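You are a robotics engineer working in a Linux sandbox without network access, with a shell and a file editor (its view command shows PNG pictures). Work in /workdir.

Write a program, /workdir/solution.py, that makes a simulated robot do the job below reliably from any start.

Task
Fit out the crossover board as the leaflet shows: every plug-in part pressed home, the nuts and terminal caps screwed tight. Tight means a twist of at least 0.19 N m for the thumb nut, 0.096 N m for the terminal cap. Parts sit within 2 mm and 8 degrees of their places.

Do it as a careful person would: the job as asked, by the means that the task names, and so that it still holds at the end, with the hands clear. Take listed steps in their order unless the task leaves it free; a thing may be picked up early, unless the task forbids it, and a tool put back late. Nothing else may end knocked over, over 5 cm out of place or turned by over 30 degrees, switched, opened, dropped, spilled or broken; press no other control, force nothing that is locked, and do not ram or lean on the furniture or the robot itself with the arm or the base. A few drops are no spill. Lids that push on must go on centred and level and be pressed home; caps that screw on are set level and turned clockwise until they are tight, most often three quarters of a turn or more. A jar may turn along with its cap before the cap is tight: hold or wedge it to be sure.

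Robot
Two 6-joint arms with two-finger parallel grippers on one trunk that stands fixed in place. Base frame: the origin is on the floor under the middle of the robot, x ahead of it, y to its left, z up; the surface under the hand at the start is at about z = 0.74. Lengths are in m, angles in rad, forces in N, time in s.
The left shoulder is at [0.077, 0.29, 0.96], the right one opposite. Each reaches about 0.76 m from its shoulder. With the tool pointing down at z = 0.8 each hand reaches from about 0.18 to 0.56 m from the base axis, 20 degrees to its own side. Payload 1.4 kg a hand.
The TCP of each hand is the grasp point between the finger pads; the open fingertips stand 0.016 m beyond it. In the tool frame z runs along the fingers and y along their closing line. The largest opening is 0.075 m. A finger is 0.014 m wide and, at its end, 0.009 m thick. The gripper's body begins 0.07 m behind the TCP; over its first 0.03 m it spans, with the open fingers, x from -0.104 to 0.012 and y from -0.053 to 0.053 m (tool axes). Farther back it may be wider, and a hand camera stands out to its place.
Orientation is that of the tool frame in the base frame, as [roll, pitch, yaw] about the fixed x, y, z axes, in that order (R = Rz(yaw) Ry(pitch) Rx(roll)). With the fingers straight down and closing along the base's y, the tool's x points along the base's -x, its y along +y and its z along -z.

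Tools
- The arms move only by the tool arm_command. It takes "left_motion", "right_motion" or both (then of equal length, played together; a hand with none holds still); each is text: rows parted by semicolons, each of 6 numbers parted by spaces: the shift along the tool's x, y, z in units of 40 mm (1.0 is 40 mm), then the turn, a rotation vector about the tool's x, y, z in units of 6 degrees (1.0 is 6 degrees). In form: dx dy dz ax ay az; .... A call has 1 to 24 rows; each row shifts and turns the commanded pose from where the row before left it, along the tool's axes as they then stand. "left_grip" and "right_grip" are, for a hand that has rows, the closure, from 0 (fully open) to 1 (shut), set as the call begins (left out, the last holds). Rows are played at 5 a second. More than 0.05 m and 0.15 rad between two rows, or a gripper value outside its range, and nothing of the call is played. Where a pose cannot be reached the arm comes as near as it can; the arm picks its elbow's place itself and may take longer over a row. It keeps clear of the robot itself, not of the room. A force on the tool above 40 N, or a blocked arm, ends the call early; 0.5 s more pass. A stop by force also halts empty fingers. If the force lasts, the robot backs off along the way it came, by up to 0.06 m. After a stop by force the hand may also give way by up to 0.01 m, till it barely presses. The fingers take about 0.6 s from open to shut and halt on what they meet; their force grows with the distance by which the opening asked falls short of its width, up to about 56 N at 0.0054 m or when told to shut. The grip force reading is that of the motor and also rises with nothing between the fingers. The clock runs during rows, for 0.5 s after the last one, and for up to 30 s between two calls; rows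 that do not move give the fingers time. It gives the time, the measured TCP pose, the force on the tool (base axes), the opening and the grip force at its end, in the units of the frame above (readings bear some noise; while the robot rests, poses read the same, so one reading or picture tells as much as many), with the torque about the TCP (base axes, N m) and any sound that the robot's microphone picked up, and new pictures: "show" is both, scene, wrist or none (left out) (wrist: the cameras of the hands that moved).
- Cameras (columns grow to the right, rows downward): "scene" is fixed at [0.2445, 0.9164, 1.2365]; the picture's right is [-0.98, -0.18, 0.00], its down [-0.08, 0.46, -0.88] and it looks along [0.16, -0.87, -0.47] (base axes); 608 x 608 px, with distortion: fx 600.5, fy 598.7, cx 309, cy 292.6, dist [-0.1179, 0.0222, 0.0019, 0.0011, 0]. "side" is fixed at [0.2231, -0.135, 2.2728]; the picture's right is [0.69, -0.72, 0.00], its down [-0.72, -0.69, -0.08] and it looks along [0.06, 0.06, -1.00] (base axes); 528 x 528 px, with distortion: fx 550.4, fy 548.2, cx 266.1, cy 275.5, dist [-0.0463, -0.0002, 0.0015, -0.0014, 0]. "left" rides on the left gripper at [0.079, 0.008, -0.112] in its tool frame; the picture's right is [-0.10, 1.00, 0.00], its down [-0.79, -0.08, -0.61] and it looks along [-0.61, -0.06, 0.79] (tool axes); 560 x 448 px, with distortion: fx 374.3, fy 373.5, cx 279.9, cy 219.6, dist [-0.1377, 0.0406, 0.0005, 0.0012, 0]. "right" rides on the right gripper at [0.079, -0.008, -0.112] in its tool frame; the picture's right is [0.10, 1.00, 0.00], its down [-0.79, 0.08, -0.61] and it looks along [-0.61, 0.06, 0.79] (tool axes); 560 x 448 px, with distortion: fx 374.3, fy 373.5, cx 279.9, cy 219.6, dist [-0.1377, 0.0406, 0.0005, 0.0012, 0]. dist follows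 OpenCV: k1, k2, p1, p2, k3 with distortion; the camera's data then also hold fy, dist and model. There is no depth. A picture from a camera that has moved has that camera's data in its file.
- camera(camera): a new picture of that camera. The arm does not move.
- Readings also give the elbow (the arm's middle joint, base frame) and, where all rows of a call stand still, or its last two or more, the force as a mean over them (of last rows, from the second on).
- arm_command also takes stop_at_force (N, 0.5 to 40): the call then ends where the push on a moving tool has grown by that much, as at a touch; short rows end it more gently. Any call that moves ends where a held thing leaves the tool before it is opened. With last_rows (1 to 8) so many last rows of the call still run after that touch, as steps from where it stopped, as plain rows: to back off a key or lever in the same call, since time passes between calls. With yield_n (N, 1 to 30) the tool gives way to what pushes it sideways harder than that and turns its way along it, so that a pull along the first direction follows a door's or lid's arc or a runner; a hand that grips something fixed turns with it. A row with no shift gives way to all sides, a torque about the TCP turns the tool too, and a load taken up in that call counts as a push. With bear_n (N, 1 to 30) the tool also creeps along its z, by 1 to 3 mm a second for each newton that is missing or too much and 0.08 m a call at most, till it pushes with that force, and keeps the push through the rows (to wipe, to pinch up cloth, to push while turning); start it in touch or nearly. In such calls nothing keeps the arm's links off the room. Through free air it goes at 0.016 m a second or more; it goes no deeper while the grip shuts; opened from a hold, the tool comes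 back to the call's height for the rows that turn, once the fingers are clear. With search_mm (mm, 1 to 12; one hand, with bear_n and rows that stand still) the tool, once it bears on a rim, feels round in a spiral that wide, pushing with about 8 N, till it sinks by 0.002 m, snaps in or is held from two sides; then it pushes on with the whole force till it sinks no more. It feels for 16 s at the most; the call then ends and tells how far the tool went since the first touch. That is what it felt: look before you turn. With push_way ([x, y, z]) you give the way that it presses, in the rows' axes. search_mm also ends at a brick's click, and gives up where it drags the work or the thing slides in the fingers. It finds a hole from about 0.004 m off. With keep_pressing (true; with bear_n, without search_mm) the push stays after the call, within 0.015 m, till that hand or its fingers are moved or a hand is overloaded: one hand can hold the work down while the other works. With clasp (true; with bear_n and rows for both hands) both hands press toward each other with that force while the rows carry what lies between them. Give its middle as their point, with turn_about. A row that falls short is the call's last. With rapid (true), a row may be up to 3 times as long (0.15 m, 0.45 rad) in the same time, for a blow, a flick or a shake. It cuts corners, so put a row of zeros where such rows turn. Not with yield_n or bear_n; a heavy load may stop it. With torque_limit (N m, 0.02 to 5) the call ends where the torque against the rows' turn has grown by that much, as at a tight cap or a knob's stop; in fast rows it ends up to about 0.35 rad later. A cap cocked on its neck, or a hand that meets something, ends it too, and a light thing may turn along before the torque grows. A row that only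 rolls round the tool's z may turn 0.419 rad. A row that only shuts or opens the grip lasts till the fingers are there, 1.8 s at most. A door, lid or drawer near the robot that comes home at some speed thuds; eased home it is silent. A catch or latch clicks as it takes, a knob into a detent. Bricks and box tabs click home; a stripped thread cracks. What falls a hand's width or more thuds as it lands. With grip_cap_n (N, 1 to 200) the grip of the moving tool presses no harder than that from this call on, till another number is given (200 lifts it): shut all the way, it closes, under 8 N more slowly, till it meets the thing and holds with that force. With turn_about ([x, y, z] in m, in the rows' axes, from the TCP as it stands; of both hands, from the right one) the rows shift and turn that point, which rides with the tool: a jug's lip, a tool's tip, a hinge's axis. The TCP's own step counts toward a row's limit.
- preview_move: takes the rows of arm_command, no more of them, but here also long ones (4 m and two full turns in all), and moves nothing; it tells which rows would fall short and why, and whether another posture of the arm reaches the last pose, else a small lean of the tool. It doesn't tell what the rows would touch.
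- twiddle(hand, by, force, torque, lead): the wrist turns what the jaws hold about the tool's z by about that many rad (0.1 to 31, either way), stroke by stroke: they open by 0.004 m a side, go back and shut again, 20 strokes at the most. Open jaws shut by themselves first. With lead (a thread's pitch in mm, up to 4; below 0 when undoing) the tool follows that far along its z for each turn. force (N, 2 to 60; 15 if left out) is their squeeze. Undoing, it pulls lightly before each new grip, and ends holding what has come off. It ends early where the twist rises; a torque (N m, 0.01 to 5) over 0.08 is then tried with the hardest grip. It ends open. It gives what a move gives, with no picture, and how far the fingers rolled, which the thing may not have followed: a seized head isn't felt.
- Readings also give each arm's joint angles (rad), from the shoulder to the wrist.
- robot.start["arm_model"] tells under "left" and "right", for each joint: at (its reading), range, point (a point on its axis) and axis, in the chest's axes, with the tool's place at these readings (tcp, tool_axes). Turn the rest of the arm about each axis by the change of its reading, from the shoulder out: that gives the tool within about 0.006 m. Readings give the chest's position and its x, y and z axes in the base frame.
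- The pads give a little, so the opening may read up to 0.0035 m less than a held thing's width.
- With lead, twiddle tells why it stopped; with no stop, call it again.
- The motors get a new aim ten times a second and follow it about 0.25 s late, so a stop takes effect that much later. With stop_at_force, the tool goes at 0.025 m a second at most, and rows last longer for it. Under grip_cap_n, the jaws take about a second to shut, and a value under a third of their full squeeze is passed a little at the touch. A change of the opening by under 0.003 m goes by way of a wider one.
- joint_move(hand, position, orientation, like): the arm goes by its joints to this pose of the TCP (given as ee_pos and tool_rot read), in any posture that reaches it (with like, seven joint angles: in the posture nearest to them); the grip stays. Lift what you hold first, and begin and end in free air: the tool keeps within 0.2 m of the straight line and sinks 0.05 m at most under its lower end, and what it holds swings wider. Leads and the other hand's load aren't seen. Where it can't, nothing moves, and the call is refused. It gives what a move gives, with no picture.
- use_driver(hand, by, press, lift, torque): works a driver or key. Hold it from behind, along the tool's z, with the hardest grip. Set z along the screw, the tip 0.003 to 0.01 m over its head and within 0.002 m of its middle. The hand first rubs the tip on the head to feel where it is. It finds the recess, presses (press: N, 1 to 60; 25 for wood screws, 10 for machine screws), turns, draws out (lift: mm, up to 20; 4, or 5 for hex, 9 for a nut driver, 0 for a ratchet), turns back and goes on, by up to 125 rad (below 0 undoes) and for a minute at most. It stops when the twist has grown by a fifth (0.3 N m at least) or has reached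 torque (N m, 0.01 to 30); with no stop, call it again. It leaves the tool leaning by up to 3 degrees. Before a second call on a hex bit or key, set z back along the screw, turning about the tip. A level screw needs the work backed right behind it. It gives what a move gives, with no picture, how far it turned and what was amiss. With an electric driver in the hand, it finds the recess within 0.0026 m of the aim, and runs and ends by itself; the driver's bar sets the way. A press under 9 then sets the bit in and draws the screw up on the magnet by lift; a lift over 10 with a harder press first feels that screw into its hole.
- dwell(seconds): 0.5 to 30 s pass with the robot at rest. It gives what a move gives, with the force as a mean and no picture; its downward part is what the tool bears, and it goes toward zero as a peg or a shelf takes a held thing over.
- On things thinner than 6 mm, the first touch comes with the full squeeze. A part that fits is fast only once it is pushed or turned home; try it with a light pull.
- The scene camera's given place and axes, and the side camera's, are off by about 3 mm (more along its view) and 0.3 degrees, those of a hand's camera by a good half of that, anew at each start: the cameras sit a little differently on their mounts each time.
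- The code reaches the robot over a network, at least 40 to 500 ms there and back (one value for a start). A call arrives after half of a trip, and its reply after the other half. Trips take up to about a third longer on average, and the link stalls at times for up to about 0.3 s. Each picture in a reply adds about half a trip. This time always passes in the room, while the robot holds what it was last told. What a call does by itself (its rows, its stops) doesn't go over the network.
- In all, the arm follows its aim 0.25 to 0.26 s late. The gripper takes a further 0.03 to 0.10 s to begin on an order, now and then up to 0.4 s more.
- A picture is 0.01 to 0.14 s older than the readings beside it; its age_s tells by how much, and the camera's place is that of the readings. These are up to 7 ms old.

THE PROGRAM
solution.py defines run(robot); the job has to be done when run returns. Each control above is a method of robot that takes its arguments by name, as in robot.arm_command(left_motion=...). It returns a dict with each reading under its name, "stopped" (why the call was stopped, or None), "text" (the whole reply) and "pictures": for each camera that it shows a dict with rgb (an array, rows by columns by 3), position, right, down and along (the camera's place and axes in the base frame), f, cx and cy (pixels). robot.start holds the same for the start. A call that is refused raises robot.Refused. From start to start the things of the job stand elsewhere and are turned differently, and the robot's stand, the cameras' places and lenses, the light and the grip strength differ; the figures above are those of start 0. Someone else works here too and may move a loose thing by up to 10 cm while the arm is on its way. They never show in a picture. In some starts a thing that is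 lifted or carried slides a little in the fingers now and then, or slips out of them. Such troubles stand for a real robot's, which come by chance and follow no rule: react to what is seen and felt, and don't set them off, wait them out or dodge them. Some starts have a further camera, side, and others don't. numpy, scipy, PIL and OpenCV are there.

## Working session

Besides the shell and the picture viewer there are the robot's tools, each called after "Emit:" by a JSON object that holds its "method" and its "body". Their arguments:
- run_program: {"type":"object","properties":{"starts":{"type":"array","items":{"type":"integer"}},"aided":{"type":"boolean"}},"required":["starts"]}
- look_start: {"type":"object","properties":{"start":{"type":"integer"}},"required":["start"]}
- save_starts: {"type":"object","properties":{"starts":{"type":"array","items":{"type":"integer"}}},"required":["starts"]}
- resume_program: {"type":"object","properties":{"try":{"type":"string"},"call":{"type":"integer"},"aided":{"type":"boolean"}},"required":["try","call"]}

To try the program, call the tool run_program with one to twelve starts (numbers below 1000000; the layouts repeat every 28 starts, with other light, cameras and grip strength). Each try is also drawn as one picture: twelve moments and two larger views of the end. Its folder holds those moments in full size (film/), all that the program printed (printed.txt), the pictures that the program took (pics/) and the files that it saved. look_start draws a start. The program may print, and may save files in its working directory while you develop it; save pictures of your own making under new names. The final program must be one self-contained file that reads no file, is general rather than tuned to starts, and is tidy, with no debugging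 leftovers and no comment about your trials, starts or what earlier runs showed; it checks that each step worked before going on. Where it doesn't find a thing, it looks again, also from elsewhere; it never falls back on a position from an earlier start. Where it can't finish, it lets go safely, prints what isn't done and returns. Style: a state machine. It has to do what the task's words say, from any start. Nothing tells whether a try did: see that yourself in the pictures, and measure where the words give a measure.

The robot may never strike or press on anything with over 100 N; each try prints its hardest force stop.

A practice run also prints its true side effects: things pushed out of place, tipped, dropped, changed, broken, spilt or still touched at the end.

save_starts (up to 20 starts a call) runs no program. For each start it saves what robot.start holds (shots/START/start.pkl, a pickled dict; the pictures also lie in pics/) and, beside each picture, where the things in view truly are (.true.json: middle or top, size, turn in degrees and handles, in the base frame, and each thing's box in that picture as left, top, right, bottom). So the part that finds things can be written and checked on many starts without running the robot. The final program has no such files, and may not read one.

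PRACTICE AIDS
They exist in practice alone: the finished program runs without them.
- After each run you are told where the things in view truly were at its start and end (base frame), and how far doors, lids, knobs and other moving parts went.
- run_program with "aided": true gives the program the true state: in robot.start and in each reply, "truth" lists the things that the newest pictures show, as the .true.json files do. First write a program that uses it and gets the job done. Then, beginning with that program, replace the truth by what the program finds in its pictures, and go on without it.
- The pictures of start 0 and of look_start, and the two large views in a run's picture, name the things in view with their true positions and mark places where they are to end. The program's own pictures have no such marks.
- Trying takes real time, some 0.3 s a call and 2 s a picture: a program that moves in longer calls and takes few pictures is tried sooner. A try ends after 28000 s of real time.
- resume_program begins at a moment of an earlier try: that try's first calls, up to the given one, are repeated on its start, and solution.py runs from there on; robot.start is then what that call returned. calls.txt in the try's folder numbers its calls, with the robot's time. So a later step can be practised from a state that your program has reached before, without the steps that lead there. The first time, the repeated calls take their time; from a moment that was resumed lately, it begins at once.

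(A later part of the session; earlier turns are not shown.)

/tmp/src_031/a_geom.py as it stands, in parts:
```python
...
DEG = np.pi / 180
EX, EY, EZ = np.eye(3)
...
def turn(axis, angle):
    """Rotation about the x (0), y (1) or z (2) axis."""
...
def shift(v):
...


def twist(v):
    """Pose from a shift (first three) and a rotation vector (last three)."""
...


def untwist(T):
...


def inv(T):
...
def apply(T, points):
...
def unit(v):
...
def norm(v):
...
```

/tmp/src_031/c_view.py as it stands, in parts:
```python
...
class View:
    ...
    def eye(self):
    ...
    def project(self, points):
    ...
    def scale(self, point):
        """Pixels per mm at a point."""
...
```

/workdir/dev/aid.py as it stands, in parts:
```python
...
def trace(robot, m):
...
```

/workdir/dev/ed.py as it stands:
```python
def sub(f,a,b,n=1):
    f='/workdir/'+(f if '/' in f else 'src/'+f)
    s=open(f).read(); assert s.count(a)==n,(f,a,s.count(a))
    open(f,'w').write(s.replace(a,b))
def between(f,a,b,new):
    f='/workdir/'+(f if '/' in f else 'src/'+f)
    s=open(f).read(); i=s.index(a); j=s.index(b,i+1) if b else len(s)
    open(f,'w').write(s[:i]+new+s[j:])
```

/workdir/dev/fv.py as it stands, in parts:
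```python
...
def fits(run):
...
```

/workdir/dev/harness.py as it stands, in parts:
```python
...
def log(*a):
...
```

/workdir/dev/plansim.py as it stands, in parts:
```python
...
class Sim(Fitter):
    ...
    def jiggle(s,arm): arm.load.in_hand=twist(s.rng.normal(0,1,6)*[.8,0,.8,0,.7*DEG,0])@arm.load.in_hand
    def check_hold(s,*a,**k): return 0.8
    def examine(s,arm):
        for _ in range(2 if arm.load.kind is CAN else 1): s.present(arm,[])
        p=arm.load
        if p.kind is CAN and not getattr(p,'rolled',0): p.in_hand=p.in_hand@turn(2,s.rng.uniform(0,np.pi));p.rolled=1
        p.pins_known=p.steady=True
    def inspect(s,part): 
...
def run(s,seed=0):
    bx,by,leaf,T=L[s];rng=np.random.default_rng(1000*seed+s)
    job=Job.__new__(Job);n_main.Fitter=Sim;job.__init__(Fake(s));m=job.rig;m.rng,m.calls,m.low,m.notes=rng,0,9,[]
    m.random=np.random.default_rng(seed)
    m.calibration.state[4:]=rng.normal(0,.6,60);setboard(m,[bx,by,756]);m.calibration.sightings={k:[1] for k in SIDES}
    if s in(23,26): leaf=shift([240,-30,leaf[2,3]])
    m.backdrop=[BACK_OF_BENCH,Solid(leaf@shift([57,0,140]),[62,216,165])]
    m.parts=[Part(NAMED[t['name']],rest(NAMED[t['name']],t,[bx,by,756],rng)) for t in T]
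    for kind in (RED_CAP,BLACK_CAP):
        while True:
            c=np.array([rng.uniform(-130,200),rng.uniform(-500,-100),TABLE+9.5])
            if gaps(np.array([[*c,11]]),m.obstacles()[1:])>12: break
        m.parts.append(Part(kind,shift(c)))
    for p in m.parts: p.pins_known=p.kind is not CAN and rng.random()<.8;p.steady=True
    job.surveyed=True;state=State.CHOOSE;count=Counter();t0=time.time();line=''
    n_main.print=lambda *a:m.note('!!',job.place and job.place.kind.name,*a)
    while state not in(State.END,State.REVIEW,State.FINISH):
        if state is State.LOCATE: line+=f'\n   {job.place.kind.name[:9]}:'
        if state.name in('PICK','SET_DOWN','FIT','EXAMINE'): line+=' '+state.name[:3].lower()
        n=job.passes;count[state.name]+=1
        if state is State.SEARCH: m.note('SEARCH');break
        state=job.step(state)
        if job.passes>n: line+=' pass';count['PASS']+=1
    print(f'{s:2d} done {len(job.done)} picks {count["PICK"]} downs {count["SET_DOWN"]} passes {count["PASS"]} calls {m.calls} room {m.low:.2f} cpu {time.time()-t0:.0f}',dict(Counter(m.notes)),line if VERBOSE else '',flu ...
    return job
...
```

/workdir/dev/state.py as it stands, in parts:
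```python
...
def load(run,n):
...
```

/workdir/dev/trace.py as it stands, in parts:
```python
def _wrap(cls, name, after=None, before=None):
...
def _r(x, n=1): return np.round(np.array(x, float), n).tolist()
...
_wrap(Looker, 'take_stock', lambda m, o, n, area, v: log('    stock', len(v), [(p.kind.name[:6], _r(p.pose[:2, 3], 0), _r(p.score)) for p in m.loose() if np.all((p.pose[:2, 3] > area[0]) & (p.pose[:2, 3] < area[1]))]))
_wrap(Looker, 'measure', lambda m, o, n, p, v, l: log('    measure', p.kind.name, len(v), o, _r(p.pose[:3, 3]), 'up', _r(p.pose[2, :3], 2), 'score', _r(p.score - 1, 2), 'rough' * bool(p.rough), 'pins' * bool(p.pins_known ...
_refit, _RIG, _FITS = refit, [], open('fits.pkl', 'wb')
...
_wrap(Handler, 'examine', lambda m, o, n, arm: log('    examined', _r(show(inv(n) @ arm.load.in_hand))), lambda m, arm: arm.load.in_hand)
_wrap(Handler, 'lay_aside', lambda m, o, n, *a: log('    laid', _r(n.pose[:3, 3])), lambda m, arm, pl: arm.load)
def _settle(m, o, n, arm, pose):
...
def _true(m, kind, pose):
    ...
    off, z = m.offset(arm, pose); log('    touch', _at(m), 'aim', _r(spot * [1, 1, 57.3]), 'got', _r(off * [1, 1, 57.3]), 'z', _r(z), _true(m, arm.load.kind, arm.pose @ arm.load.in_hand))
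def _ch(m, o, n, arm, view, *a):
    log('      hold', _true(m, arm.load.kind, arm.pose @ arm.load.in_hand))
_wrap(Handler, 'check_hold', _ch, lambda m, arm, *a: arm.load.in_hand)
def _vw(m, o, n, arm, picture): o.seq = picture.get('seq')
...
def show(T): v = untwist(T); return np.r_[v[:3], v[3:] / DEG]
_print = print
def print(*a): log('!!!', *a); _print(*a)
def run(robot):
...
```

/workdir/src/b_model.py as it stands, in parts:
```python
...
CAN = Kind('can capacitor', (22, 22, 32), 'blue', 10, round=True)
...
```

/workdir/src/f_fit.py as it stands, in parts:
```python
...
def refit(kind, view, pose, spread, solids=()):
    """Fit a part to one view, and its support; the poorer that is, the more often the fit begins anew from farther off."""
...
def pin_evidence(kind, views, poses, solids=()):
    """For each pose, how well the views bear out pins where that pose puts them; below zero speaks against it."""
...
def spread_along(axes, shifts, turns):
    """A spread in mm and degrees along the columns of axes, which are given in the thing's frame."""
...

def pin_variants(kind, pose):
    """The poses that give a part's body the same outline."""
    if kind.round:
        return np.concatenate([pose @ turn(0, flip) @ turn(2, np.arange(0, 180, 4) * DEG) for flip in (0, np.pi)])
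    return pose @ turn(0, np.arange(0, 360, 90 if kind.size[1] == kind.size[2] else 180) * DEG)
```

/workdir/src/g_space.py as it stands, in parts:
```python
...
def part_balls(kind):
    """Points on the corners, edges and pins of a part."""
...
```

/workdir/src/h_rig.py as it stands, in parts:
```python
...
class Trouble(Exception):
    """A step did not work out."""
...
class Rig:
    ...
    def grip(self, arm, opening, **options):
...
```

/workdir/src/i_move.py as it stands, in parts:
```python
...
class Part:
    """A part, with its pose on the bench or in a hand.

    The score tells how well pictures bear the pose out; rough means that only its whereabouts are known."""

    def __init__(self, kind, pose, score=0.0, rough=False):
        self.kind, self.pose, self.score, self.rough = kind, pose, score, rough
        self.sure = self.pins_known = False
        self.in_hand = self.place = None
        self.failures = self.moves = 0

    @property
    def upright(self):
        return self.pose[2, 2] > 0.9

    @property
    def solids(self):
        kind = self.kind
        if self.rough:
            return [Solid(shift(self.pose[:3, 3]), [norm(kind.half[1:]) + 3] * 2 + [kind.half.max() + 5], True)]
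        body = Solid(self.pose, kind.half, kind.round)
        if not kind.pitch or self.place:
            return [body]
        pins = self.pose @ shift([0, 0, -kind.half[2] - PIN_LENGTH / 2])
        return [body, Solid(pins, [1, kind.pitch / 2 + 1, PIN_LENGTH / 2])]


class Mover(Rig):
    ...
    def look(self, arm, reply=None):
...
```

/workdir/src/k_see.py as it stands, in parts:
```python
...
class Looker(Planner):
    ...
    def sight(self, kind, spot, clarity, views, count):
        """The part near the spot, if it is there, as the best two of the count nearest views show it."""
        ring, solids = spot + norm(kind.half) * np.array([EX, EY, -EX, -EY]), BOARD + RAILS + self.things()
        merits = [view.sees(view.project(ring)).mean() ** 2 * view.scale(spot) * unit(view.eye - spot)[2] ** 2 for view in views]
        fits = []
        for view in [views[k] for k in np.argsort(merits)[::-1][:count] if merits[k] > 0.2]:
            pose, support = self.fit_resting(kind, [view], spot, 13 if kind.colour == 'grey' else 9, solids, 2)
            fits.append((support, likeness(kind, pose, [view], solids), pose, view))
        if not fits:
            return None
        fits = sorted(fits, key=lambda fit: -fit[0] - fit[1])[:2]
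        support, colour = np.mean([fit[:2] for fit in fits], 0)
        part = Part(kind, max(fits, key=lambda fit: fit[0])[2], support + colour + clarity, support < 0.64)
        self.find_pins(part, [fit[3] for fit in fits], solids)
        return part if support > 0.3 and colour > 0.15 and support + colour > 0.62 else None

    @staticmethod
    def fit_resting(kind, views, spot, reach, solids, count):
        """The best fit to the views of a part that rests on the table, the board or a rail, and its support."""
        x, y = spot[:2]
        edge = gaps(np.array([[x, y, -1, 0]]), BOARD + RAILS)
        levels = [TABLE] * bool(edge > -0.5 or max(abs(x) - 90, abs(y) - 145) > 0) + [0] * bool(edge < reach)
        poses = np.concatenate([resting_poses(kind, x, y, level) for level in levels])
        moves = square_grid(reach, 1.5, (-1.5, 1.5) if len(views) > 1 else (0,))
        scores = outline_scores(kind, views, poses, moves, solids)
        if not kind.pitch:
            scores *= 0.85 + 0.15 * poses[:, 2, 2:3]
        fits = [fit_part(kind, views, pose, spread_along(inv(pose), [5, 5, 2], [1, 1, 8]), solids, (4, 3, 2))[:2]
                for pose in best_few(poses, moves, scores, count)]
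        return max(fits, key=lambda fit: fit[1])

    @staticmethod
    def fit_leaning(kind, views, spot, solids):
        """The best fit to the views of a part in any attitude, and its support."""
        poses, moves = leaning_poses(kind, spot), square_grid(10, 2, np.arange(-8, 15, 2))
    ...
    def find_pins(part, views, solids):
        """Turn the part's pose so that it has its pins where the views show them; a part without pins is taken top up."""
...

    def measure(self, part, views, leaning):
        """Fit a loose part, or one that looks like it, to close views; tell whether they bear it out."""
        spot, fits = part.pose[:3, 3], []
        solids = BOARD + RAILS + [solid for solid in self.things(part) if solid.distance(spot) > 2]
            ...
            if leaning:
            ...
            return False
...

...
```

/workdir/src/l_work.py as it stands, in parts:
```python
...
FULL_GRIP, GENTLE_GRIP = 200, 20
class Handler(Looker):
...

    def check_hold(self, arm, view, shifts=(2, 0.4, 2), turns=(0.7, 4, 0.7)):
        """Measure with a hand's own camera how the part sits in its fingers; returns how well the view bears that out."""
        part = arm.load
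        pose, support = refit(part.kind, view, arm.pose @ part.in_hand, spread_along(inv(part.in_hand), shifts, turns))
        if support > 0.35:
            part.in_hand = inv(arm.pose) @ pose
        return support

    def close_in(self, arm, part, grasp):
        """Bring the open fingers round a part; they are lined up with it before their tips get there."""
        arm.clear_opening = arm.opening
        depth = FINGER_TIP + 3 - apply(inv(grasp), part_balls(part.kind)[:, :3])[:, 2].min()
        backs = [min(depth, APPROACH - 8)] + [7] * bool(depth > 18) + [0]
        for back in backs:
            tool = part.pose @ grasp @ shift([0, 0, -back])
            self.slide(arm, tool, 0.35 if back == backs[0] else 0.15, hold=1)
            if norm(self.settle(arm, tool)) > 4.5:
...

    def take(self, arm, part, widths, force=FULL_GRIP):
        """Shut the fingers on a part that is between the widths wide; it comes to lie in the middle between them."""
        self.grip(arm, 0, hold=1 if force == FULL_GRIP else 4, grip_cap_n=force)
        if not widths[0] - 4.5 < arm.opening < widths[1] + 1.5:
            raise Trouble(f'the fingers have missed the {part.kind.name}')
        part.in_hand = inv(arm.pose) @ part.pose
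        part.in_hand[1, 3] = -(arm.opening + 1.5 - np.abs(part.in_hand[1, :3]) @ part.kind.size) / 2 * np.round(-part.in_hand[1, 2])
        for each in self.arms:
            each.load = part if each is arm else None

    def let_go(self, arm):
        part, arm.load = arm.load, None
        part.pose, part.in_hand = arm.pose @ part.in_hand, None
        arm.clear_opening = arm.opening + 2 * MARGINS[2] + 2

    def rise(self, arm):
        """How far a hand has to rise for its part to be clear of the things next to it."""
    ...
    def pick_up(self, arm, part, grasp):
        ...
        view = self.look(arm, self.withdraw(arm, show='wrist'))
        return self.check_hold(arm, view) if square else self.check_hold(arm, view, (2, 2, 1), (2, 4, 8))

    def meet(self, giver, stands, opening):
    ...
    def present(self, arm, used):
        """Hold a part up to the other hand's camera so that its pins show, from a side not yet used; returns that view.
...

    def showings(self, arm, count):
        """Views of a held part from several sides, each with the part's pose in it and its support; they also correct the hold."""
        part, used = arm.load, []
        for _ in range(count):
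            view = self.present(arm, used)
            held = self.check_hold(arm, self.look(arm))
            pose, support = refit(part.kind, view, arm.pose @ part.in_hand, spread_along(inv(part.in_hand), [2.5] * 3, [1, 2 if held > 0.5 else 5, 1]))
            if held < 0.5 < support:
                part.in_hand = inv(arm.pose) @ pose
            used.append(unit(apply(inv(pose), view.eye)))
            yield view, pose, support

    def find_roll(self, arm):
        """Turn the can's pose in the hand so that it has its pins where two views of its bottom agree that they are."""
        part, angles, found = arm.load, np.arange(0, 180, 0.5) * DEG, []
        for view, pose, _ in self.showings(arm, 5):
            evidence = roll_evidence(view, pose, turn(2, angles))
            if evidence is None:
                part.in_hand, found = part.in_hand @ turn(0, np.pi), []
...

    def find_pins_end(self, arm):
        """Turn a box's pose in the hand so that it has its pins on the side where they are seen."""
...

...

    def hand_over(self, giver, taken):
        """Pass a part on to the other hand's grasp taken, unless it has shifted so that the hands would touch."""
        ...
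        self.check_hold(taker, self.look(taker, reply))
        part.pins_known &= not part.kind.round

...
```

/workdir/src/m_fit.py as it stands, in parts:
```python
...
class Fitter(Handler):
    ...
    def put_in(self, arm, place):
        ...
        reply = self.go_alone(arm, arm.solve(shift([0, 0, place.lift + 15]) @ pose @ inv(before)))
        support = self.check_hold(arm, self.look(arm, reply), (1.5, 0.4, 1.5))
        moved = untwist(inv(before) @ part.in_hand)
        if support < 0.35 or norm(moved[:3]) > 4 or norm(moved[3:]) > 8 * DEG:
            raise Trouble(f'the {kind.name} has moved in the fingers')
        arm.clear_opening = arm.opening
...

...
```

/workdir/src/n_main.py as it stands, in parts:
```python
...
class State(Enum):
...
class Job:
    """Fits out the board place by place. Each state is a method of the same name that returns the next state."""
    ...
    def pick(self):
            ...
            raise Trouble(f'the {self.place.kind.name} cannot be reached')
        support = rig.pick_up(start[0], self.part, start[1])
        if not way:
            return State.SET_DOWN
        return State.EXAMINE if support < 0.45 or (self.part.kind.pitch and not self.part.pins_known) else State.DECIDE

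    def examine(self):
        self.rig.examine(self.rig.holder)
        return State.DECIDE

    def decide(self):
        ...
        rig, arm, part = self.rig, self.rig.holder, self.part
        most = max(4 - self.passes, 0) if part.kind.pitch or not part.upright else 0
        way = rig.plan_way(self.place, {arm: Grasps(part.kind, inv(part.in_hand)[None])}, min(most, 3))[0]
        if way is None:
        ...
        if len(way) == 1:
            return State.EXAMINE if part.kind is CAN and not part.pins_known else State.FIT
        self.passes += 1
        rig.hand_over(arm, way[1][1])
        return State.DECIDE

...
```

```bash
cd /workdir; python - <<'E'
import pickle,numpy as np
np.set_printoptions(precision=2,suppress=True,linewidth=200)
O=pickle.load(open('/tmp/t106.pkl','rb'))
for d,ap in ((0.1,1.5),(0.12,1.8),(0.15,2),(0.12,1.2),(0.2,0)):
    print(d,ap,[(n,round(np.mean([(o[5]>o[4]+d and o[6]>ap) for o in O if o[3]==n]),2),round(np.mean([(o[5]>o[4]+d and o[6]>ap) or o[4]<0.45 for o in O if o[3]==n]),2)) for n in ('none','slide4','side4','turn10')])
import sys;sys.path[:0]=['/workdir/dev','/workdir/src']
from fv import *
import collections
S=collections.defaultdict(list);R=collections.defaultdict(list)
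for run in [f'031_start{s}' for s in (1,4,6,7,10,11)]+[f'028_start{s}' for s in (3,5,6,8,23,26)]:
    for h in fits(run):
        if h['tool'] is not None and not h['own']:
            S[h['kind'].name].append(h['support']);d=untwist(inv(h['prior'])@h['post']);R[h['kind'].name].append([norm(d[:3]),norm(d[3:])/DEG])
np.set_printoptions(precision=2)
for k,v in S.items(): print(k,len(v),np.percentile(v,[5,25,50,75]),np.percentile(R[k],[50,90],axis=0).T.ravel())
E
```

```text
0.1 1.5 [('none', np.float64(0.04), np.float64(0.05)), ('slide4', np.float64(0.82), np.float64(0.82)), ('side4', np.float64(0.97), np.float64(0.99)), ('turn10', np.float64(0.87), np.float64(0.9))]
0.12 1.8 [('none', np.float64(0.03), np.float64(0.05)), ('slide4', np.float64(0.75), np.float64(0.75)), ('side4', np.float64(0.97), np.float64(0.99)), ('turn10', np.float64(0.78), np.float64(0.84))]
0.15 2 [('none', np.float64(0.03), np.float64(0.05)), ('slide4', np.float64(0.7), np.float64(0.73)), ('side4', np.float64(0.96), np.float64(0.99)), ('turn10', np.float64(0.7), np.float64(0.75))]
0.12 1.2 [('none', np.float64(0.04), np.float64(0.05)), ('slide4', np.float64(0.85), np.float64(0.85)), ('side4', np.float64(0.99), np.float64(1.0)), ('turn10', np.float64(0.87), np.float64(0.9))]
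0.2 0 [('none', np.float64(0.05), np.float64(0.06)), ('slide4', np.float64(0.76), np.float64(0.78)), ('side4', np.float64(0.92), np.float64(0.95)), ('turn10', np.float64(0.65), np.float64(0.68))]
thumb nut 12 [0.58 0.68 0.69 0.73] [0.81 1.77 0.73 1.87]
film capacitor 13 [0.5  0.68 0.71 0.77] [1.33 3.48 0.48 1.95]
box capacitor 7 [0.69 0.7  0.72 0.75] [2.36 3.18 0.28 0.66]
can capacitor 36 [0.58 0.65 0.73 0.81] [1.31 2.36 0.74 1.13]
link plug 3 [0.64 0.66 0.68 0.74] [1.16 1.71 0.16 0.34]
cement resistor 23 [0.56 0.62 0.69 0.74] [1.65 2.97 0.62 1.03]
power resistor 3 [0.69 0.69 0.69 0.72] [0.85 2.05 1.07 1.23]
tweeter fuse 5 [0.61 0.64 0.69 0.69] [2.21 2.51 0.3  1.6 ]
load plug 12 [0.51 0.63 0.7  0.72] [1.33 3.4  0.67 1.79]
black terminal cap 28 [0.63 0.68 0.7  0.73] [1.71 3.07 0.52 1.3 ]
```

```bash
cd /workdir; python - <<'E'
import sys;sys.path[:0]=['dev']
from ed import *
between('f_fit.py','def pin_variants',None,'''def turnings(kind):
    """The turns that leave the outline of a part's body much the same."""
    if not kind.round:
        return turn(0, np.arange(0, 360, 90 if kind.size[1] == kind.size[2] else 180) * DEG)
    if kind.pitch:
        return np.concatenate([turn(0, flip) @ turn(2, np.arange(0, 180, 4) * DEG) for flip in (0, np.pi)])
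    return np.array([np.eye(4)] + [shift([0, 0, z]) @ turn(0, np.pi) for z in {0, kind.hub}])


def top_evidence(kind, views, poses, solids=()):
    """For each pose, how well the views bear out the pins of a plug-in part, or the shape of a nut or cap."""
    if kind.pitch:
        return pin_evidence(kind, views, poses, solids)
    return 40 * np.array([fit_part(kind, views, pose, spread_along(np.eye(4), [1.5] * 3, [1] * 3), solids)[1] for pose in poses])


def lead_of_best(evidence, poses):
    """By how much the best of the poses is ahead of those that have their tops elsewhere, or of no evidence at all."""
    rivals = poses[:, :3, 2] @ poses[np.argmax(evidence), :3, 2] < 0.5
    return min(evidence.max() - evidence[rivals].max(), 2.5 * evidence.max())
''')
between('k_see.py','    @staticmethod\n    def find_pins','    def measure','''    @staticmethod
    def orient(part, views, solids):
        """Turn the part's pose so that it has its top where the views show it; a coil is the same either way up."""
        kind, poses = part.kind, part.pose @ turnings(part.kind)
        evidence = top_evidence(kind, views, poses, solids) if kind.pitch or kind.torque else 9 * poses[:, 2, 2]
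        part.pose = poses[np.argmax(evidence + 2 * bool(kind.torque) * (poses[:, 2, 2] > 0.9))]
        part.oriented = lead_of_best(evidence, poses) > 4 and kind is not CAN
        if kind.torque:
            part.pose = fit_part(kind, views, part.pose, spread_along(np.eye(4), [1.5] * 3, [0.5] * 3), solids)[0]

''')
sub('k_see.py','self.find_pins(part','self.orient(part',2)
sub('i_move.py','self.sure = self.pins_known = False','self.sure = self.oriented = self.steady = False')
sub('i_move.py','''    The score tells how well pictures bear the pose out; rough means that only its whereabouts are known."""''',
'''    The score tells how well pictures bear the pose out. Rough means that only its whereabouts are known, sure that
    its kind is, oriented that its top is, and steady that its seat in the fingers is."""''')
between('l_work.py','    def check_hold','    def close_in','''    def check_hold(self, arm, view, shifts=(2, 0.4, 2), turns=(0.7, 4, 0.7)):
        """Measure with a hand's own camera how the part sits in its fingers, and tell whether it has moved in them.

        That camera tells little along its line of sight, so a large change has to fit much better than a small one."""
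        part = arm.load
        kind, pose, axes = part.kind, arm.pose @ part.in_hand, inv(part.in_hand)
        x, _, z = (part.in_hand - arm.mount)[:3, 3]
        slight = spread_along(axes @ turn(1, np.arctan2(x, z)), (1, 0.3, 0.4), (0.3, 0.5, 0.3))
        near, support, _ = fit_part(kind, [view], pose, slight, radii=(4, 3, 2))
        far, better = refit(kind, view, pose, spread_along(axes, shifts, turns))
        first, second = (view.project(apply(fit, part_balls(kind)[:, :3])) for fit in (near, far))
        moved = better > max(support + 0.12, 0.42) and norm(first - second).max() > 1.2 * view.scale(pose[:3, 3])
        part.in_hand, part.steady = inv(arm.pose) @ (far if moved else near), support > 0.45 and not moved
        return moved

''')
between('l_work.py','    def take(','    def let_go','''    def take(self, arm, part, widths, force=FULL_GRIP):
        """Shut the fingers on a part that is between the widths wide; it comes to lie in the middle between them, and
        the full grip sets it square to the pads."""
        kind = part.kind
        self.grip(arm, 0, hold=1 if force == FULL_GRIP else 4, grip_cap_n=force)
        if not widths[0] - 4.5 < arm.opening < widths[1] + 1.5:
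            raise Trouble(f'the fingers have missed the {kind.name}')
        part.in_hand = hold = inv(arm.pose) @ part.pose
        if force == FULL_GRIP:
            flank = hold[:3, :3] @ (unit(hold[1, :3] * [1, 1, 0]) if kind.round else np.round(hold[1, :3]))
            hold[:3, :3] = Rotation.from_rotvec(np.cross(flank, EY)).as_matrix() @ hold[:3, :3]
        hold[1, 3] = (arm.opening + 1.5 - np.abs(hold[1, :3]) @ kind.size) / 2 * np.round(hold[1, 2])
        for each in self.arms:
            each.load = part if each is arm else None

''')
sub('l_work.py','''        return self.check_hold(arm, view) if square else self.check_hold(arm, view, (2, 2, 1), (2, 4, 8))
''','''        self.check_hold(arm, view, *() if square else ((2, 2, 1), (2, 4, 8)))
''')
between('l_work.py','    def showings','    def find_roll','''    def showings(self, arm, count):
        """Views of a held part from several sides, each with the part's pose in it and its support; they also correct the hold."""
        part, used = arm.load, []
        for _ in range(count):
            view, own, steady = self.present(arm, used), self.look(arm), part.steady
            steady &= not self.check_hold(arm, own)
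            held, axes = arm.pose @ part.in_hand, inv(part.in_hand)
            pose, support = refit(part.kind, view, held, spread_along(axes, [2.5] * 3, [1, 3 if steady else 8, 1]))
            slips = spread_along(axes, (1, 0, 1), (0, 1 / DEG, 0))
            slip = slips @ untwist(inv(held) @ pose)
            if support > 0.55 and (not steady or abs(slip[4]) > 4 * DEG):
                part.in_hand = part.in_hand @ twist(slip @ slips)
                self.check_hold(arm, own, turns=(0.7, 0.7, 0.7))
            part.steady |= steady or support > 0.58 - 0.08 * part.moves
            used.append(unit(apply(inv(pose), view.eye)))
            yield view, pose, support

''')
between('l_work.py','    def find_pins_end','    def hand_over','''    def find_top(self, arm):
        """Turn a part's pose in the hand so that it has its top where it is seen."""
        part, turns, evidence = arm.load, turnings(arm.load.kind), 0
        for view, pose, support in self.showings(arm, 3):
            if part.kind.weight:
                evidence = np.array([2, 0])
            else:
                evidence = evidence + support * top_evidence(part.kind, [view], pose @ turns)
            if lead_of_best(evidence, turns) > 1.5 + bool(part.kind.torque) and (part.steady or np.argmax(evidence)):
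                break
        part.in_hand = part.in_hand @ turns[np.argmax(evidence)]
        if np.argmax(evidence) and part.kind.torque:
            next(self.showings(arm, 1))

    def examine(self, arm):
        """Find out with both hands' cameras how the part sits in the fingers, and which way up."""
        (self.find_roll if arm.load.kind is CAN else self.find_top)(arm)
        arm.load.oriented = True

''')
sub('l_work.py','part.pins_known &= not part.kind.round','part.oriented &= part.kind is not CAN')
sub('m_fit.py','''        support = self.check_hold(arm, self.look(arm, reply), (1.5, 0.4, 1.5))
        moved = untwist(inv(before) @ part.in_hand)
        if support < 0.35 or norm(moved[:3]) > 4 or norm(moved[3:]) > 8 * DEG:
            raise Trouble''','''        moved = self.check_hold(arm, self.look(arm, reply))
        if (moved and part.failures < 3) or not (part.steady or part.failures):
            raise Trouble''')
sub('n_main.py','''        support = rig.pick_up(start[0], self.part, start[1])
        if not way:
            return State.SET_DOWN
        return State.EXAMINE if support < 0.45 or (self.part.kind.pitch and not self.part.pins_known) else State.DECIDE

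    def examine(self):
        self.rig.examine(self.rig.holder)
        return State.DECIDE
''','''        rig.pick_up(start[0], self.part, start[1])
        if not way:
            return State.SET_DOWN
        return State.DECIDE if self.part.steady and self.part.oriented else State.EXAMINE

    def examine(self):
        self.rig.examine(self.rig.holder)
        return State.DECIDE if self.part.steady else State.SET_DOWN
''')
sub('n_main.py','''        most = max(4 - self.passes, 0) if part.kind.pitch or not part.upright else 0
''','''        most = max(4 - self.passes, 0) if part.kind.pitch or part.in_hand[2, 2] > -0.6 else 0
''')
sub('n_main.py','''State.EXAMINE if part.kind is CAN and not part.pins_known else State.FIT''','State.FIT if part.oriented else State.EXAMINE')
sub('n_main.py','''        rig.hand_over(arm, way[1][1])
        return State.DECIDE''','''        rig.hand_over(arm, way[1][1])
        return State.DECIDE if part.steady else State.EXAMINE''')
sub('dev/trace.py',"'pins' * bool(p.pins_known)","'oriented' * bool(p.oriented)")
sub('dev/trace.py',"lambda m, arm, pl: arm.load)","lambda m, arm: arm.load)")
sub('dev/trace.py',"""def _ch(m, o, n, arm, view, *a):
    log('      hold', _true(m, arm.load.kind, arm.pose @ arm.load.in_hand))
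_wrap(Handler, 'check_hold', _ch, lambda m, arm, *a: arm.load.in_hand)""","""_fp, _LAST = fit_part, [0]
def fit_part(*a, **k):
    o = _fp(*a, **k)
    if 'radii' in k: _LAST[0] = o[1]
    return o
def _ch(m, o, n, arm, view, *a, **k):
    log('      hold', _r(_LAST[0], 2), 'MOVED' * bool(o), 'UNSTEADY' * (not arm.load.steady), _r(show(arm.load.in_hand @ inv(n) if 0 else inv(n) @ arm.load.in_hand)), _true(m, arm.load.kind, arm.pose @ arm.load.in_hand))
_wrap(Handler, 'check_hold', _ch, lambda m, arm, *a, **k: arm.load.in_hand.copy())
_te = top_evidence
def top_evidence(kind, views, poses, solids=()):
    o = _te(kind, views, poses, solids)
    if kind is not CAN and (len(views) == 1 or kind.torque) and _RIG[0].robot.count > 1 and sys._getframe(2).f_code.co_name != 'sight': log('      top', _r(o))
    return o""")
sub('dev/plansim.py',"def check_hold(s,*a,**k): return 0.8","def check_hold(s,arm,*a,**k): arm.load.steady=True;return False")
sub('dev/plansim.py',"p.pins_known=p.steady=True","p.oriented=p.steady=True")
sub('dev/plansim.py',"p.pins_known=p.kind","p.oriented=p.kind")
E
grep -n "pins_known\|pin_variants\|find_pins" src/*.py dev/trace.py dev/plansim.py dev/only.py; (timeout 570 python dev/plansim.py $(seq 0 13) > /tmp/a.txt & timeout 570 python dev/plansim.py $(seq 14 27) > /tmp/b.txt; wait); cat /tmp/a.txt /tmp/b.txt
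```

```text
 0 done 18 picks 18 downs 0 passes 9 calls 316 room 0.09 cpu 18 {} 
 1 done 18 picks 19 downs 1 passes 10 calls 349 room 0.01 cpu 14 {} 
 2 done 18 picks 21 downs 3 passes 11 calls 362 room 0.06 cpu 87 {} 
 3 done 18 picks 19 downs 1 passes 12 calls 360 room 0.03 cpu 27 {} 
 4 done 18 picks 20 downs 2 passes 10 calls 346 room 0.01 cpu 30 {} 
 5 done 18 picks 19 downs 1 passes 10 calls 339 room 0.02 cpu 15 {} 
 6 done 18 picks 19 downs 1 passes 11 calls 365 room 0.02 cpu 18 {} 
 7 done 18 picks 22 downs 4 passes 11 calls 385 room 0.04 cpu 26 {} 
 8 done 18 picks 20 downs 2 passes 11 calls 362 room 0.01 cpu 19 {} 
 9 done 18 picks 19 downs 1 passes 10 calls 335 room 0.04 cpu 36 {} 
10 done 18 picks 18 downs 0 passes 10 calls 322 room 0.07 cpu 14 {} 
11 done 18 picks 18 downs 0 passes 10 calls 328 room 0.01 cpu 12 {} 
12 done 18 picks 19 downs 1 passes 10 calls 324 room 0.09 cpu 33 {} 
13 done 18 picks 21 downs 3 passes 11 calls 370 room 0.07 cpu 53 {} 
14 done 18 picks 19 downs 1 passes 10 calls 327 room 0.08 cpu 55 {} 
15 done 18 picks 19 downs 1 passes 11 calls 354 room 0.02 cpu 24 {} 
16 done 18 picks 20 downs 2 passes 14 calls 373 room 0.01 cpu 25 {} 
17 done 18 picks 19 downs 1 passes 9 calls 317 room 0.03 cpu 16 {} 
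18 done 18 picks 25 downs 7 passes 20 calls 473 room 0.06 cpu 55 {'!! cement resistor DECIDE: the hands cannot meet': 1} 
19 done 18 picks 19 downs 1 passes 10 calls 343 room 0.09 cpu 20 {} 
20 done 18 picks 21 downs 3 passes 9 calls 343 room 0.03 cpu 21 {} 
21 done 18 picks 19 downs 1 passes 11 calls 344 room 0.01 cpu 24 {} 
22 done 18 picks 20 downs 2 passes 11 calls 346 room 0.05 cpu 27 {} 
23 done 18 picks 21 downs 3 passes 10 calls 362 room 0.06 cpu 29 {} 
24 done 18 picks 18 downs 0 passes 10 calls 316 room 0.01 cpu 18 {} 
25 done 18 picks 18 downs 0 passes 10 calls 322 room 0.02 cpu 19 {} 
26 done 18 picks 19 downs 1 passes 10 calls 327 room 0.06 cpu 25 {} 
27 done 18 picks 19 downs 1 passes 11 calls 341 room 0.09 cpu 16 {} 
```

```bash
cd /workdir; python - <<'E'
import sys;sys.path[:0]=['dev']
from ed import *
sub('dev/trace.py',"def print(*a): log('!!!', *a); _print(*a)","""_BAD = []
def print(*a): log('!!!', *a); _print(*a); _BAD.append(a)
_jstep = Job.step
def _limited(j, state):
    if (len(_BAD) > 11 or j.rig.robot.count > 1400) and state is not State.FINISH:
        log('ABORT'); _print('ABORT'); return State.END
    return _jstep(j, state)
Job.step = _limited""")
E
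python dev/build.py dev/harness.py dev/trace.py; rm -rf runs/02[0-7]_*
```

```text
3021 lines
```

Emit:
{"method": "run_program", "body": {"starts": [1,4,7,10,12,15], "aided": true}}

```text
start 1: the program ran to its end; ended at 2254 s after 923 calls; force stops 0; side effects: none; picture: runs/032_start1/film.png
truly, at the start (base frame, m): large coil middle [0.419, -0.329, 0.753], turned 83.0 degrees; medium coil middle [0.589, -0.353, 0.751], turned -110.0 degrees; small coil middle [0.587, -0.143, 0.749], turned 42.0 degrees; film capacitor middle [0.584, 0.251, 0.748], turned -80.0 degrees; box capacitor middle [0.607, 0.047, 0.746], turned -113.0 degrees; film capacitor middle [0.68, 0.489, 0.748], turned 12.0 degrees; can capacitor middle [0.505, 0.193, 0.761], turned 155.0 degrees; cement resistor middle [0.436, 0.421, 0.746], turned 83.0 degrees; power resistor middle [0.349, 0.415, 0.746], turned -105.0 degrees; cement resistor middle [0.666, 0.325, 0.746], turned 62.0 degrees; tweeter fuse middle [0.351, 0.229, 0.745], turned -128.0 degrees; link plug middle [0.602, 0.501, 0.746], turned 162.0 degrees; load plug middle [0.538, 0.464, 0.749], turned -98.0 degrees; thumb nut middle [0.364, -0.187, 0.746], turned -165.0 degrees; thumb nut middle [0.36, -0.417, 0.746], turned 17.0 degrees; thumb nut middle [0.483, -0.212, 0.746], turned -106.0 degrees
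truly, at the end (base frame, m): large coil middle [0.505, 0.124, 0.769], turned 83.0 degrees; medium coil middle [0.504, 0.04, 0.767], turned -81.0 degrees; small coil middle [0.504, -0.035, 0.765], turned 57.0 degrees; film capacitor middle [0.44, 0.135, 0.774], turned -90.0 degrees; box capacitor middle [0.44, 0.085, 0.771], turned -90.0 degrees; film capacitor middle [0.44, 0.035, 0.774], turned 90.0 degrees; can capacitor middle [0.44, -0.015, 0.777], turned 90.0 degrees; cement resistor middle [0.388, 0.135, 0.774], turned -90.0 degrees; power resistor middle [0.388, 0.085, 0.776], turned 90.0 degrees; cement resistor middle [0.388, 0.035, 0.774], turned -90.0 degrees; tweeter fuse middle [0.388, -0.02, 0.771], turned 90.0 degrees; link plug middle [0.44, -0.058, 0.772], turned -90.0 degrees; load plug middle [0.388, -0.085, 0.772], turned -90.0 degrees; thumb nut middle [0.505, -0.035, 0.78], turned -56.0 degrees; thumb nut middle [0.505, 0.125, 0.788], turned -49.0 degrees; thumb nut middle [0.505, 0.04, 0.784], turned -110.0 degrees
PICK: the fingers have met something
FIT: the load plug does not go in

start 4: the program ran to its end; ended at 2247 s after 939 calls; force stops 0; side effects: none; picture: runs/032_start4/film.png
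truly, at the start (base frame, m): large coil middle [0.426, -0.529, 0.753], turned -43.0 degrees; medium coil middle [0.317, -0.309, 0.751], turned -30.0 degrees; small coil middle [0.516, -0.502, 0.749], turned -76.0 degrees; film capacitor middle [0.592, 0.182, 0.748], turned 82.0 degrees; box capacitor middle [0.32, 0.346, 0.746], turned -122.0 degrees; film capacitor middle [0.535, 0.133, 0.748], turned 73.0 degrees; can capacitor middle [0.62, 0.237, 0.751], turned 6.0 degrees; cement resistor middle [0.345, 0.246, 0.746], turned 22.0 degrees; power resistor middle [0.316, 0.094, 0.746], turned -80.0 degrees; cement resistor middle [0.57, 0.309, 0.746], turned 154.0 degrees; tweeter fuse middle [0.342, 0.147, 0.745], turned -93.0 degrees; link plug middle [0.595, -0.002, 0.746], turned 160.0 degrees; load plug middle [0.327, -0.167, 0.749], turned -175.0 degrees; thumb nut middle [0.327, -0.08, 0.746], turned 158.0 degrees; thumb nut middle [0.414, -0.279, 0.746], turned 13.0 degrees; thumb nut middle [0.348, -0.421, 0.746], turned -27.0 degrees
truly, at the end (base frame, m): large coil middle [0.505, 0.024, 0.769], turned -6.0 degrees; medium coil middle [0.505, -0.06, 0.767], turned -158.0 degrees; small coil middle [0.505, -0.136, 0.765], turned -32.0 degrees; film capacitor middle [0.44, 0.035, 0.774], turned 90.0 degrees; box capacitor middle [0.44, -0.015, 0.771], turned -90.0 degrees; film capacitor middle [0.44, -0.065, 0.774], turned -90.0 degrees; can capacitor middle [0.44, -0.115, 0.777], turned -90.0 degrees; cement resistor middle [0.388, -0.065, 0.774], turned 90.0 degrees; power resistor middle [0.388, -0.015, 0.776], turned -90.0 degrees; cement resistor middle [0.388, 0.035, 0.774], turned -90.0 degrees; tweeter fuse middle [0.388, -0.12, 0.771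], turned -90.0 degrees; link plug middle [0.44, -0.158, 0.772], turned -90.0 degrees; load plug middle [0.388, -0.185, 0.772], turned -90.0 degrees; thumb nut middle [0.505, -0.135, 0.78], turned -113.0 degrees; thumb nut middle [0.505, -0.06, 0.784], turned 127.0 degrees; thumb nut middle [0.505, 0.025, 0.788], turned -1.0 degrees

start 7: the program ran to its end; ended at 2196 s after 956 calls; force stops 0; side effects: none; picture: runs/032_start7/film.png
truly, at the start (base frame, m): large coil middle [0.457, -0.242, 0.753], turned 9.0 degrees; medium coil middle [0.656, -0.281, 0.751], turned 164.0 degrees; small coil middle [0.375, 0.022, 0.749], turned -68.0 degrees; film capacitor middle [0.666, 0.414, 0.748], turned 73.0 degrees; box capacitor middle [0.506, 0.325, 0.746], turned 177.0 degrees; film capacitor middle [0.607, 0.279, 0.748], turned 47.0 degrees; can capacitor middle [0.407, 0.204, 0.751], turned -131.0 degrees; cement resistor middle [0.622, 0.206, 0.746], turned 134.0 degrees; power resistor middle [0.709, 0.332, 0.746], turned 143.0 degrees; cement resistor middle [0.485, 0.245, 0.746], turned 97.0 degrees; tweeter fuse middle [0.391, 0.267, 0.745], turned -39.0 degrees; link plug middle [0.392, 0.452, 0.746], turned 165.0 degrees; load plug middle [0.498, 0.511, 0.749], turned 77.0 degrees; thumb nut middle [0.464, -0.424, 0.746], turned 127.0 degrees; thumb nut middle [0.619, -0.018, 0.746], turned 42.0 degrees; thumb nut middle [0.456, -0.153, 0.746], turned -163.0 degrees
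truly, at the end (base frame, m): large coil middle [0.554, 0.125, 0.769], turned -95.0 degrees; medium coil middle [0.556, 0.04, 0.767], turned -149.0 degrees; small coil middle [0.554, -0.035, 0.765], turned -37.0 degrees; film capacitor middle [0.49, 0.135, 0.774], turned -90.0 degrees; box capacitor middle [0.49, 0.085, 0.771], turned 90.0 degrees; film capacitor middle [0.49, 0.035, 0.774], turned 90.0 degrees; can capacitor middle [0.49, -0.015, 0.777], turned -90.0 degrees; cement resistor middle [0.438, 0.135, 0.774], turned 90.0 degrees; power resistor middle [0.438, 0.084, 0.776], turned -90.0 degrees; cement resistor middle [0.438, 0.035, 0.774], turned -90.0 degrees; tweeter fuse middle [0.438, -0.02, 0.771], turned -90.0 degrees; link plug middle [0.49, -0.058, 0.772], turned 90.0 degrees; load plug middle [0.438, -0.085, 0.772], turned -90.0 degrees; thumb nut middle [0.555, 0.125, 0.788], turned 48.0 degrees; thumb nut middle [0.555, 0.04, 0.784], turned 36.0 degrees; thumb nut middle [0.555, -0.035, 0.78], turned 151.0 degrees
TIGHTEN: the fingers have met something

start 10: the program ran to its end; ended at 2109 s after 910 calls; force stops 0; side effects: none; picture: runs/032_start10/film.png
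truly, at the start (base frame, m): large coil middle [0.374, -0.375, 0.753], turned 108.0 degrees; medium coil middle [0.264, -0.33, 0.751], turned -146.0 degrees; small coil middle [0.288, -0.145, 0.749], turned 31.0 degrees; film capacitor middle [0.253, 0.419, 0.748], turned -171.0 degrees; box capacitor middle [0.49, 0.469, 0.746], turned -170.0 degrees; film capacitor middle [0.258, 0.35, 0.748], turned -106.0 degrees; can capacitor middle [0.493, 0.57, 0.751], turned -99.0 degrees; cement resistor middle [0.511, 0.363, 0.746], turned -85.0 degrees; power resistor middle [0.298, 0.646, 0.746], turned -132.0 degrees; cement resistor middle [0.36, 0.285, 0.755], turned 180.0 degrees; tweeter fuse middle [0.487, 0.304, 0.745], turned 100.0 degrees; link plug middle [0.342, 0.588, 0.746], turned -90.0 degrees; load plug middle [0.263, 0.504, 0.749], turned -93.0 degrees; thumb nut middle [0.444, -0.12, 0.746], turned 36.0 degrees; thumb nut middle [0.323, -0.074, 0.746], turned -22.0 degrees; thumb nut middle [0.51, 0.078, 0.746], turned -45.0 degrees
truly, at the end (base frame, m): large coil middle [0.405, 0.225, 0.769], turned 146.0 degrees; medium coil middle [0.405, 0.141, 0.767], turned 148.0 degrees; small coil middle [0.405, 0.065, 0.765], turned -120.0 degrees; film capacitor middle [0.34, 0.134, 0.774], turned -90.0 degrees; box capacitor middle [0.34, 0.185, 0.771], turned 90.0 degrees; film capacitor middle [0.34, 0.235, 0.774], turned 90.0 degrees; can capacitor middle [0.34, 0.085, 0.777], turned -90.0 degrees; cement resistor middle [0.288, 0.235, 0.774], turned 90.0 degrees; power resistor middle [0.288, 0.185, 0.776], turned 90.0 degrees; cement resistor middle [0.288, 0.135, 0.774], turned 90.0 degrees; tweeter fuse middle [0.288, 0.08, 0.771], turned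 90.0 degrees; link plug middle [0.34, 0.042, 0.772], turned -90.0 degrees; load plug middle [0.288, 0.015, 0.772], turned 90.0 degrees; thumb nut middle [0.405, 0.065, 0.78], turned 108.0 degrees; thumb nut middle [0.405, 0.14, 0.784], turned 149.0 degrees; thumb nut middle [0.405, 0.225, 0.788], turned 124.0 degrees
FIT: a move was stopped in row 15 (right hand): the held thing left the tool; the commanded pose is now the measured one
FIT: the box capacitor has moved in the fingers
FIT: the power resistor has moved in the fingers

start 12: the program ran to its end; ended at 2023 s after 826 calls; force stops 0; side effects: none; picture: runs/032_start12/film.png
truly, at the start (base frame, m): large coil middle [0.367, -0.274, 0.753], turned -150.0 degrees; medium coil middle [0.333, -0.366, 0.751], turned 54.0 degrees; small coil middle [0.538, -0.033, 0.749], turned 127.0 degrees; film capacitor middle [0.443, 0.471, 0.748], turned -83.0 degrees; box capacitor middle [0.278, -0.044, 0.746], turned -46.0 degrees; film capacitor middle [0.384, 0.155, 0.748], turned 179.0 degrees; can capacitor middle [0.477, 0.242, 0.751], turned 11.0 degrees; cement resistor middle [0.617, 0.224, 0.746], turned 38.0 degrees; power resistor middle [0.306, 0.34, 0.746], turned 82.0 degrees; cement resistor middle [0.499, 0.311, 0.746], turned 36.0 degrees; tweeter fuse middle [0.332, 0.511, 0.745], turned 79.0 degrees; link plug middle [0.581, 0.049, 0.746], turned 4.0 degrees; load plug middle [0.271, 0.072, 0.749], turned -179.0 degrees; thumb nut middle [0.477, -0.338, 0.746], turned 98.0 degrees; thumb nut middle [0.526, -0.197, 0.746], turned 167.0 degrees; thumb nut middle [0.259, -0.28, 0.746], turned 93.0 degrees
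truly, at the end (base frame, m): large coil middle [0.455, 0.074, 0.769], turned -119.0 degrees; medium coil middle [0.455, -0.011, 0.767], turned -58.0 degrees; small coil middle [0.455, -0.085, 0.765], turned 120.0 degrees; film capacitor middle [0.39, -0.015, 0.774], turned -90.0 degrees; box capacitor middle [0.39, 0.035, 0.771], turned 90.0 degrees; film capacitor middle [0.39, 0.085, 0.774], turned 90.0 degrees; can capacitor middle [0.39, -0.065, 0.777], turned 90.0 degrees; cement resistor middle [0.338, -0.015, 0.774], turned 90.0 degrees; power resistor middle [0.337, 0.035, 0.776], turned 90.0 degrees; cement resistor middle [0.338, 0.085, 0.774], turned 90.0 degrees; tweeter fuse middle [0.338, -0.07, 0.771], turned -90.0 degrees; link plug middle [0.39, -0.108, 0.772], turned 90.0 degrees; load plug middle [0.338, -0.135, 0.772], turned -90.0 degrees; thumb nut middle [0.455, -0.01, 0.784], turned -155.0 degrees; thumb nut middle [0.455, 0.075, 0.788], turned -93.0 degrees; thumb nut middle [0.455, -0.085, 0.78], turned 132.0 degrees
FIT: the small coil has moved in the fingers
FIT: the small coil has moved in the fingers
FIT: the thumb nut has moved in the fingers
FIT: the power resistor has moved in the fingers

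start 15: the program ran to its end; ended at 2111 s after 755 calls; force stops 0; side effects: xo white1 is still touched; picture: runs/032_start15/film.png
truly, at the start (base frame, m): large coil middle [0.46, -0.266, 0.753], turned -113.0 degrees; medium coil middle [0.674, -0.187, 0.751], turned -89.0 degrees; small coil middle [0.566, -0.333, 0.749], turned 117.0 degrees; film capacitor middle [0.489, 0.504, 0.748], turned -130.0 degrees; box capacitor middle [0.278, 0.22, 0.746], turned 174.0 degrees; film capacitor middle [0.299, 0.324, 0.748], turned -174.0 degrees; can capacitor middle [0.579, 0.48, 0.751], turned 156.0 degrees; cement resistor middle [0.539, 0.282, 0.746], turned 119.0 degrees; power resistor middle [0.558, 0.356, 0.746], turned -14.0 degrees; cement resistor middle [0.386, 0.345, 0.746], turned 82.0 degrees; tweeter fuse middle [0.282, 0.134, 0.745], turned -96.0 degrees; link plug middle [0.281, 0.069, 0.746], turned 141.0 degrees; load plug middle [0.291, 0.377, 0.749], turned -25.0 degrees; thumb nut middle [0.554, 0.029, 0.746], turned 157.0 degrees; thumb nut middle [0.326, -0.282, 0.746], turned 46.0 degrees; thumb nut middle [0.33, -0.407, 0.746], turned -11.0 degrees
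truly, at the end (base frame, m): large coil middle [0.455, 0.175, 0.769], turned -22.0 degrees; medium coil middle [0.454, 0.09, 0.767], turned -59.0 degrees; small coil middle [0.454, 0.015, 0.765], turned 150.0 degrees; film capacitor middle [0.39, 0.185, 0.774], turned -90.0 degrees; box capacitor middle [0.39, 0.135, 0.771], turned 90.0 degrees; film capacitor middle [0.39, 0.085, 0.774], turned 90.0 degrees; can capacitor middle [0.39, 0.035, 0.777], turned 90.0 degrees; cement resistor middle [0.539, 0.282, 0.746], turned 119.0 degrees; power resistor middle [0.558, 0.356, 0.746], turned -14.0 degrees; cement resistor middle [0.338, 0.183, 0.796], turned 90.0 degrees; tweeter fuse middle [0.282, 0.134, 0.745], turned -96.0 degrees; link plug middle [0.39, -0.008, 0.772], turned 90.0 degrees; load plug middle [0.291, 0.377, 0.749], turned -25.0 degrees; thumb nut middle [0.455, 0.175, 0.788], turned -116.0 degrees; thumb nut middle [0.455, 0.015, 0.78], turned 4.0 degrees; thumb nut middle [0.455, 0.09, 0.784], turned 130.0 degrees
FIT: a move was stopped in row 16 (left hand): the held thing left the tool; the commanded pose is now the measured one
TIGHTEN: the thumb nut does not get tight
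TIGHTEN: the thumb nut does not sit as it should
DECIDE: an arm has been held up on its way
EXAMINE: a move was refused: row 1 steps farther than a row can; nothing moved
EXAMINE: an arm has been held up on its way
EXAMINE: a move was refused: row 1 steps farther than a row can; nothing moved
SET_DOWN: a move was refused: row 1 steps farther than a row can; nothing moved
EXAMINE: a move was refused: row 1 steps farther than a row can; nothing moved
EXAMINE: an arm has been held up on its way
EXAMINE: an arm has been held up on its way
FIT: the cement resistor has moved in the fingers
ABORT
```

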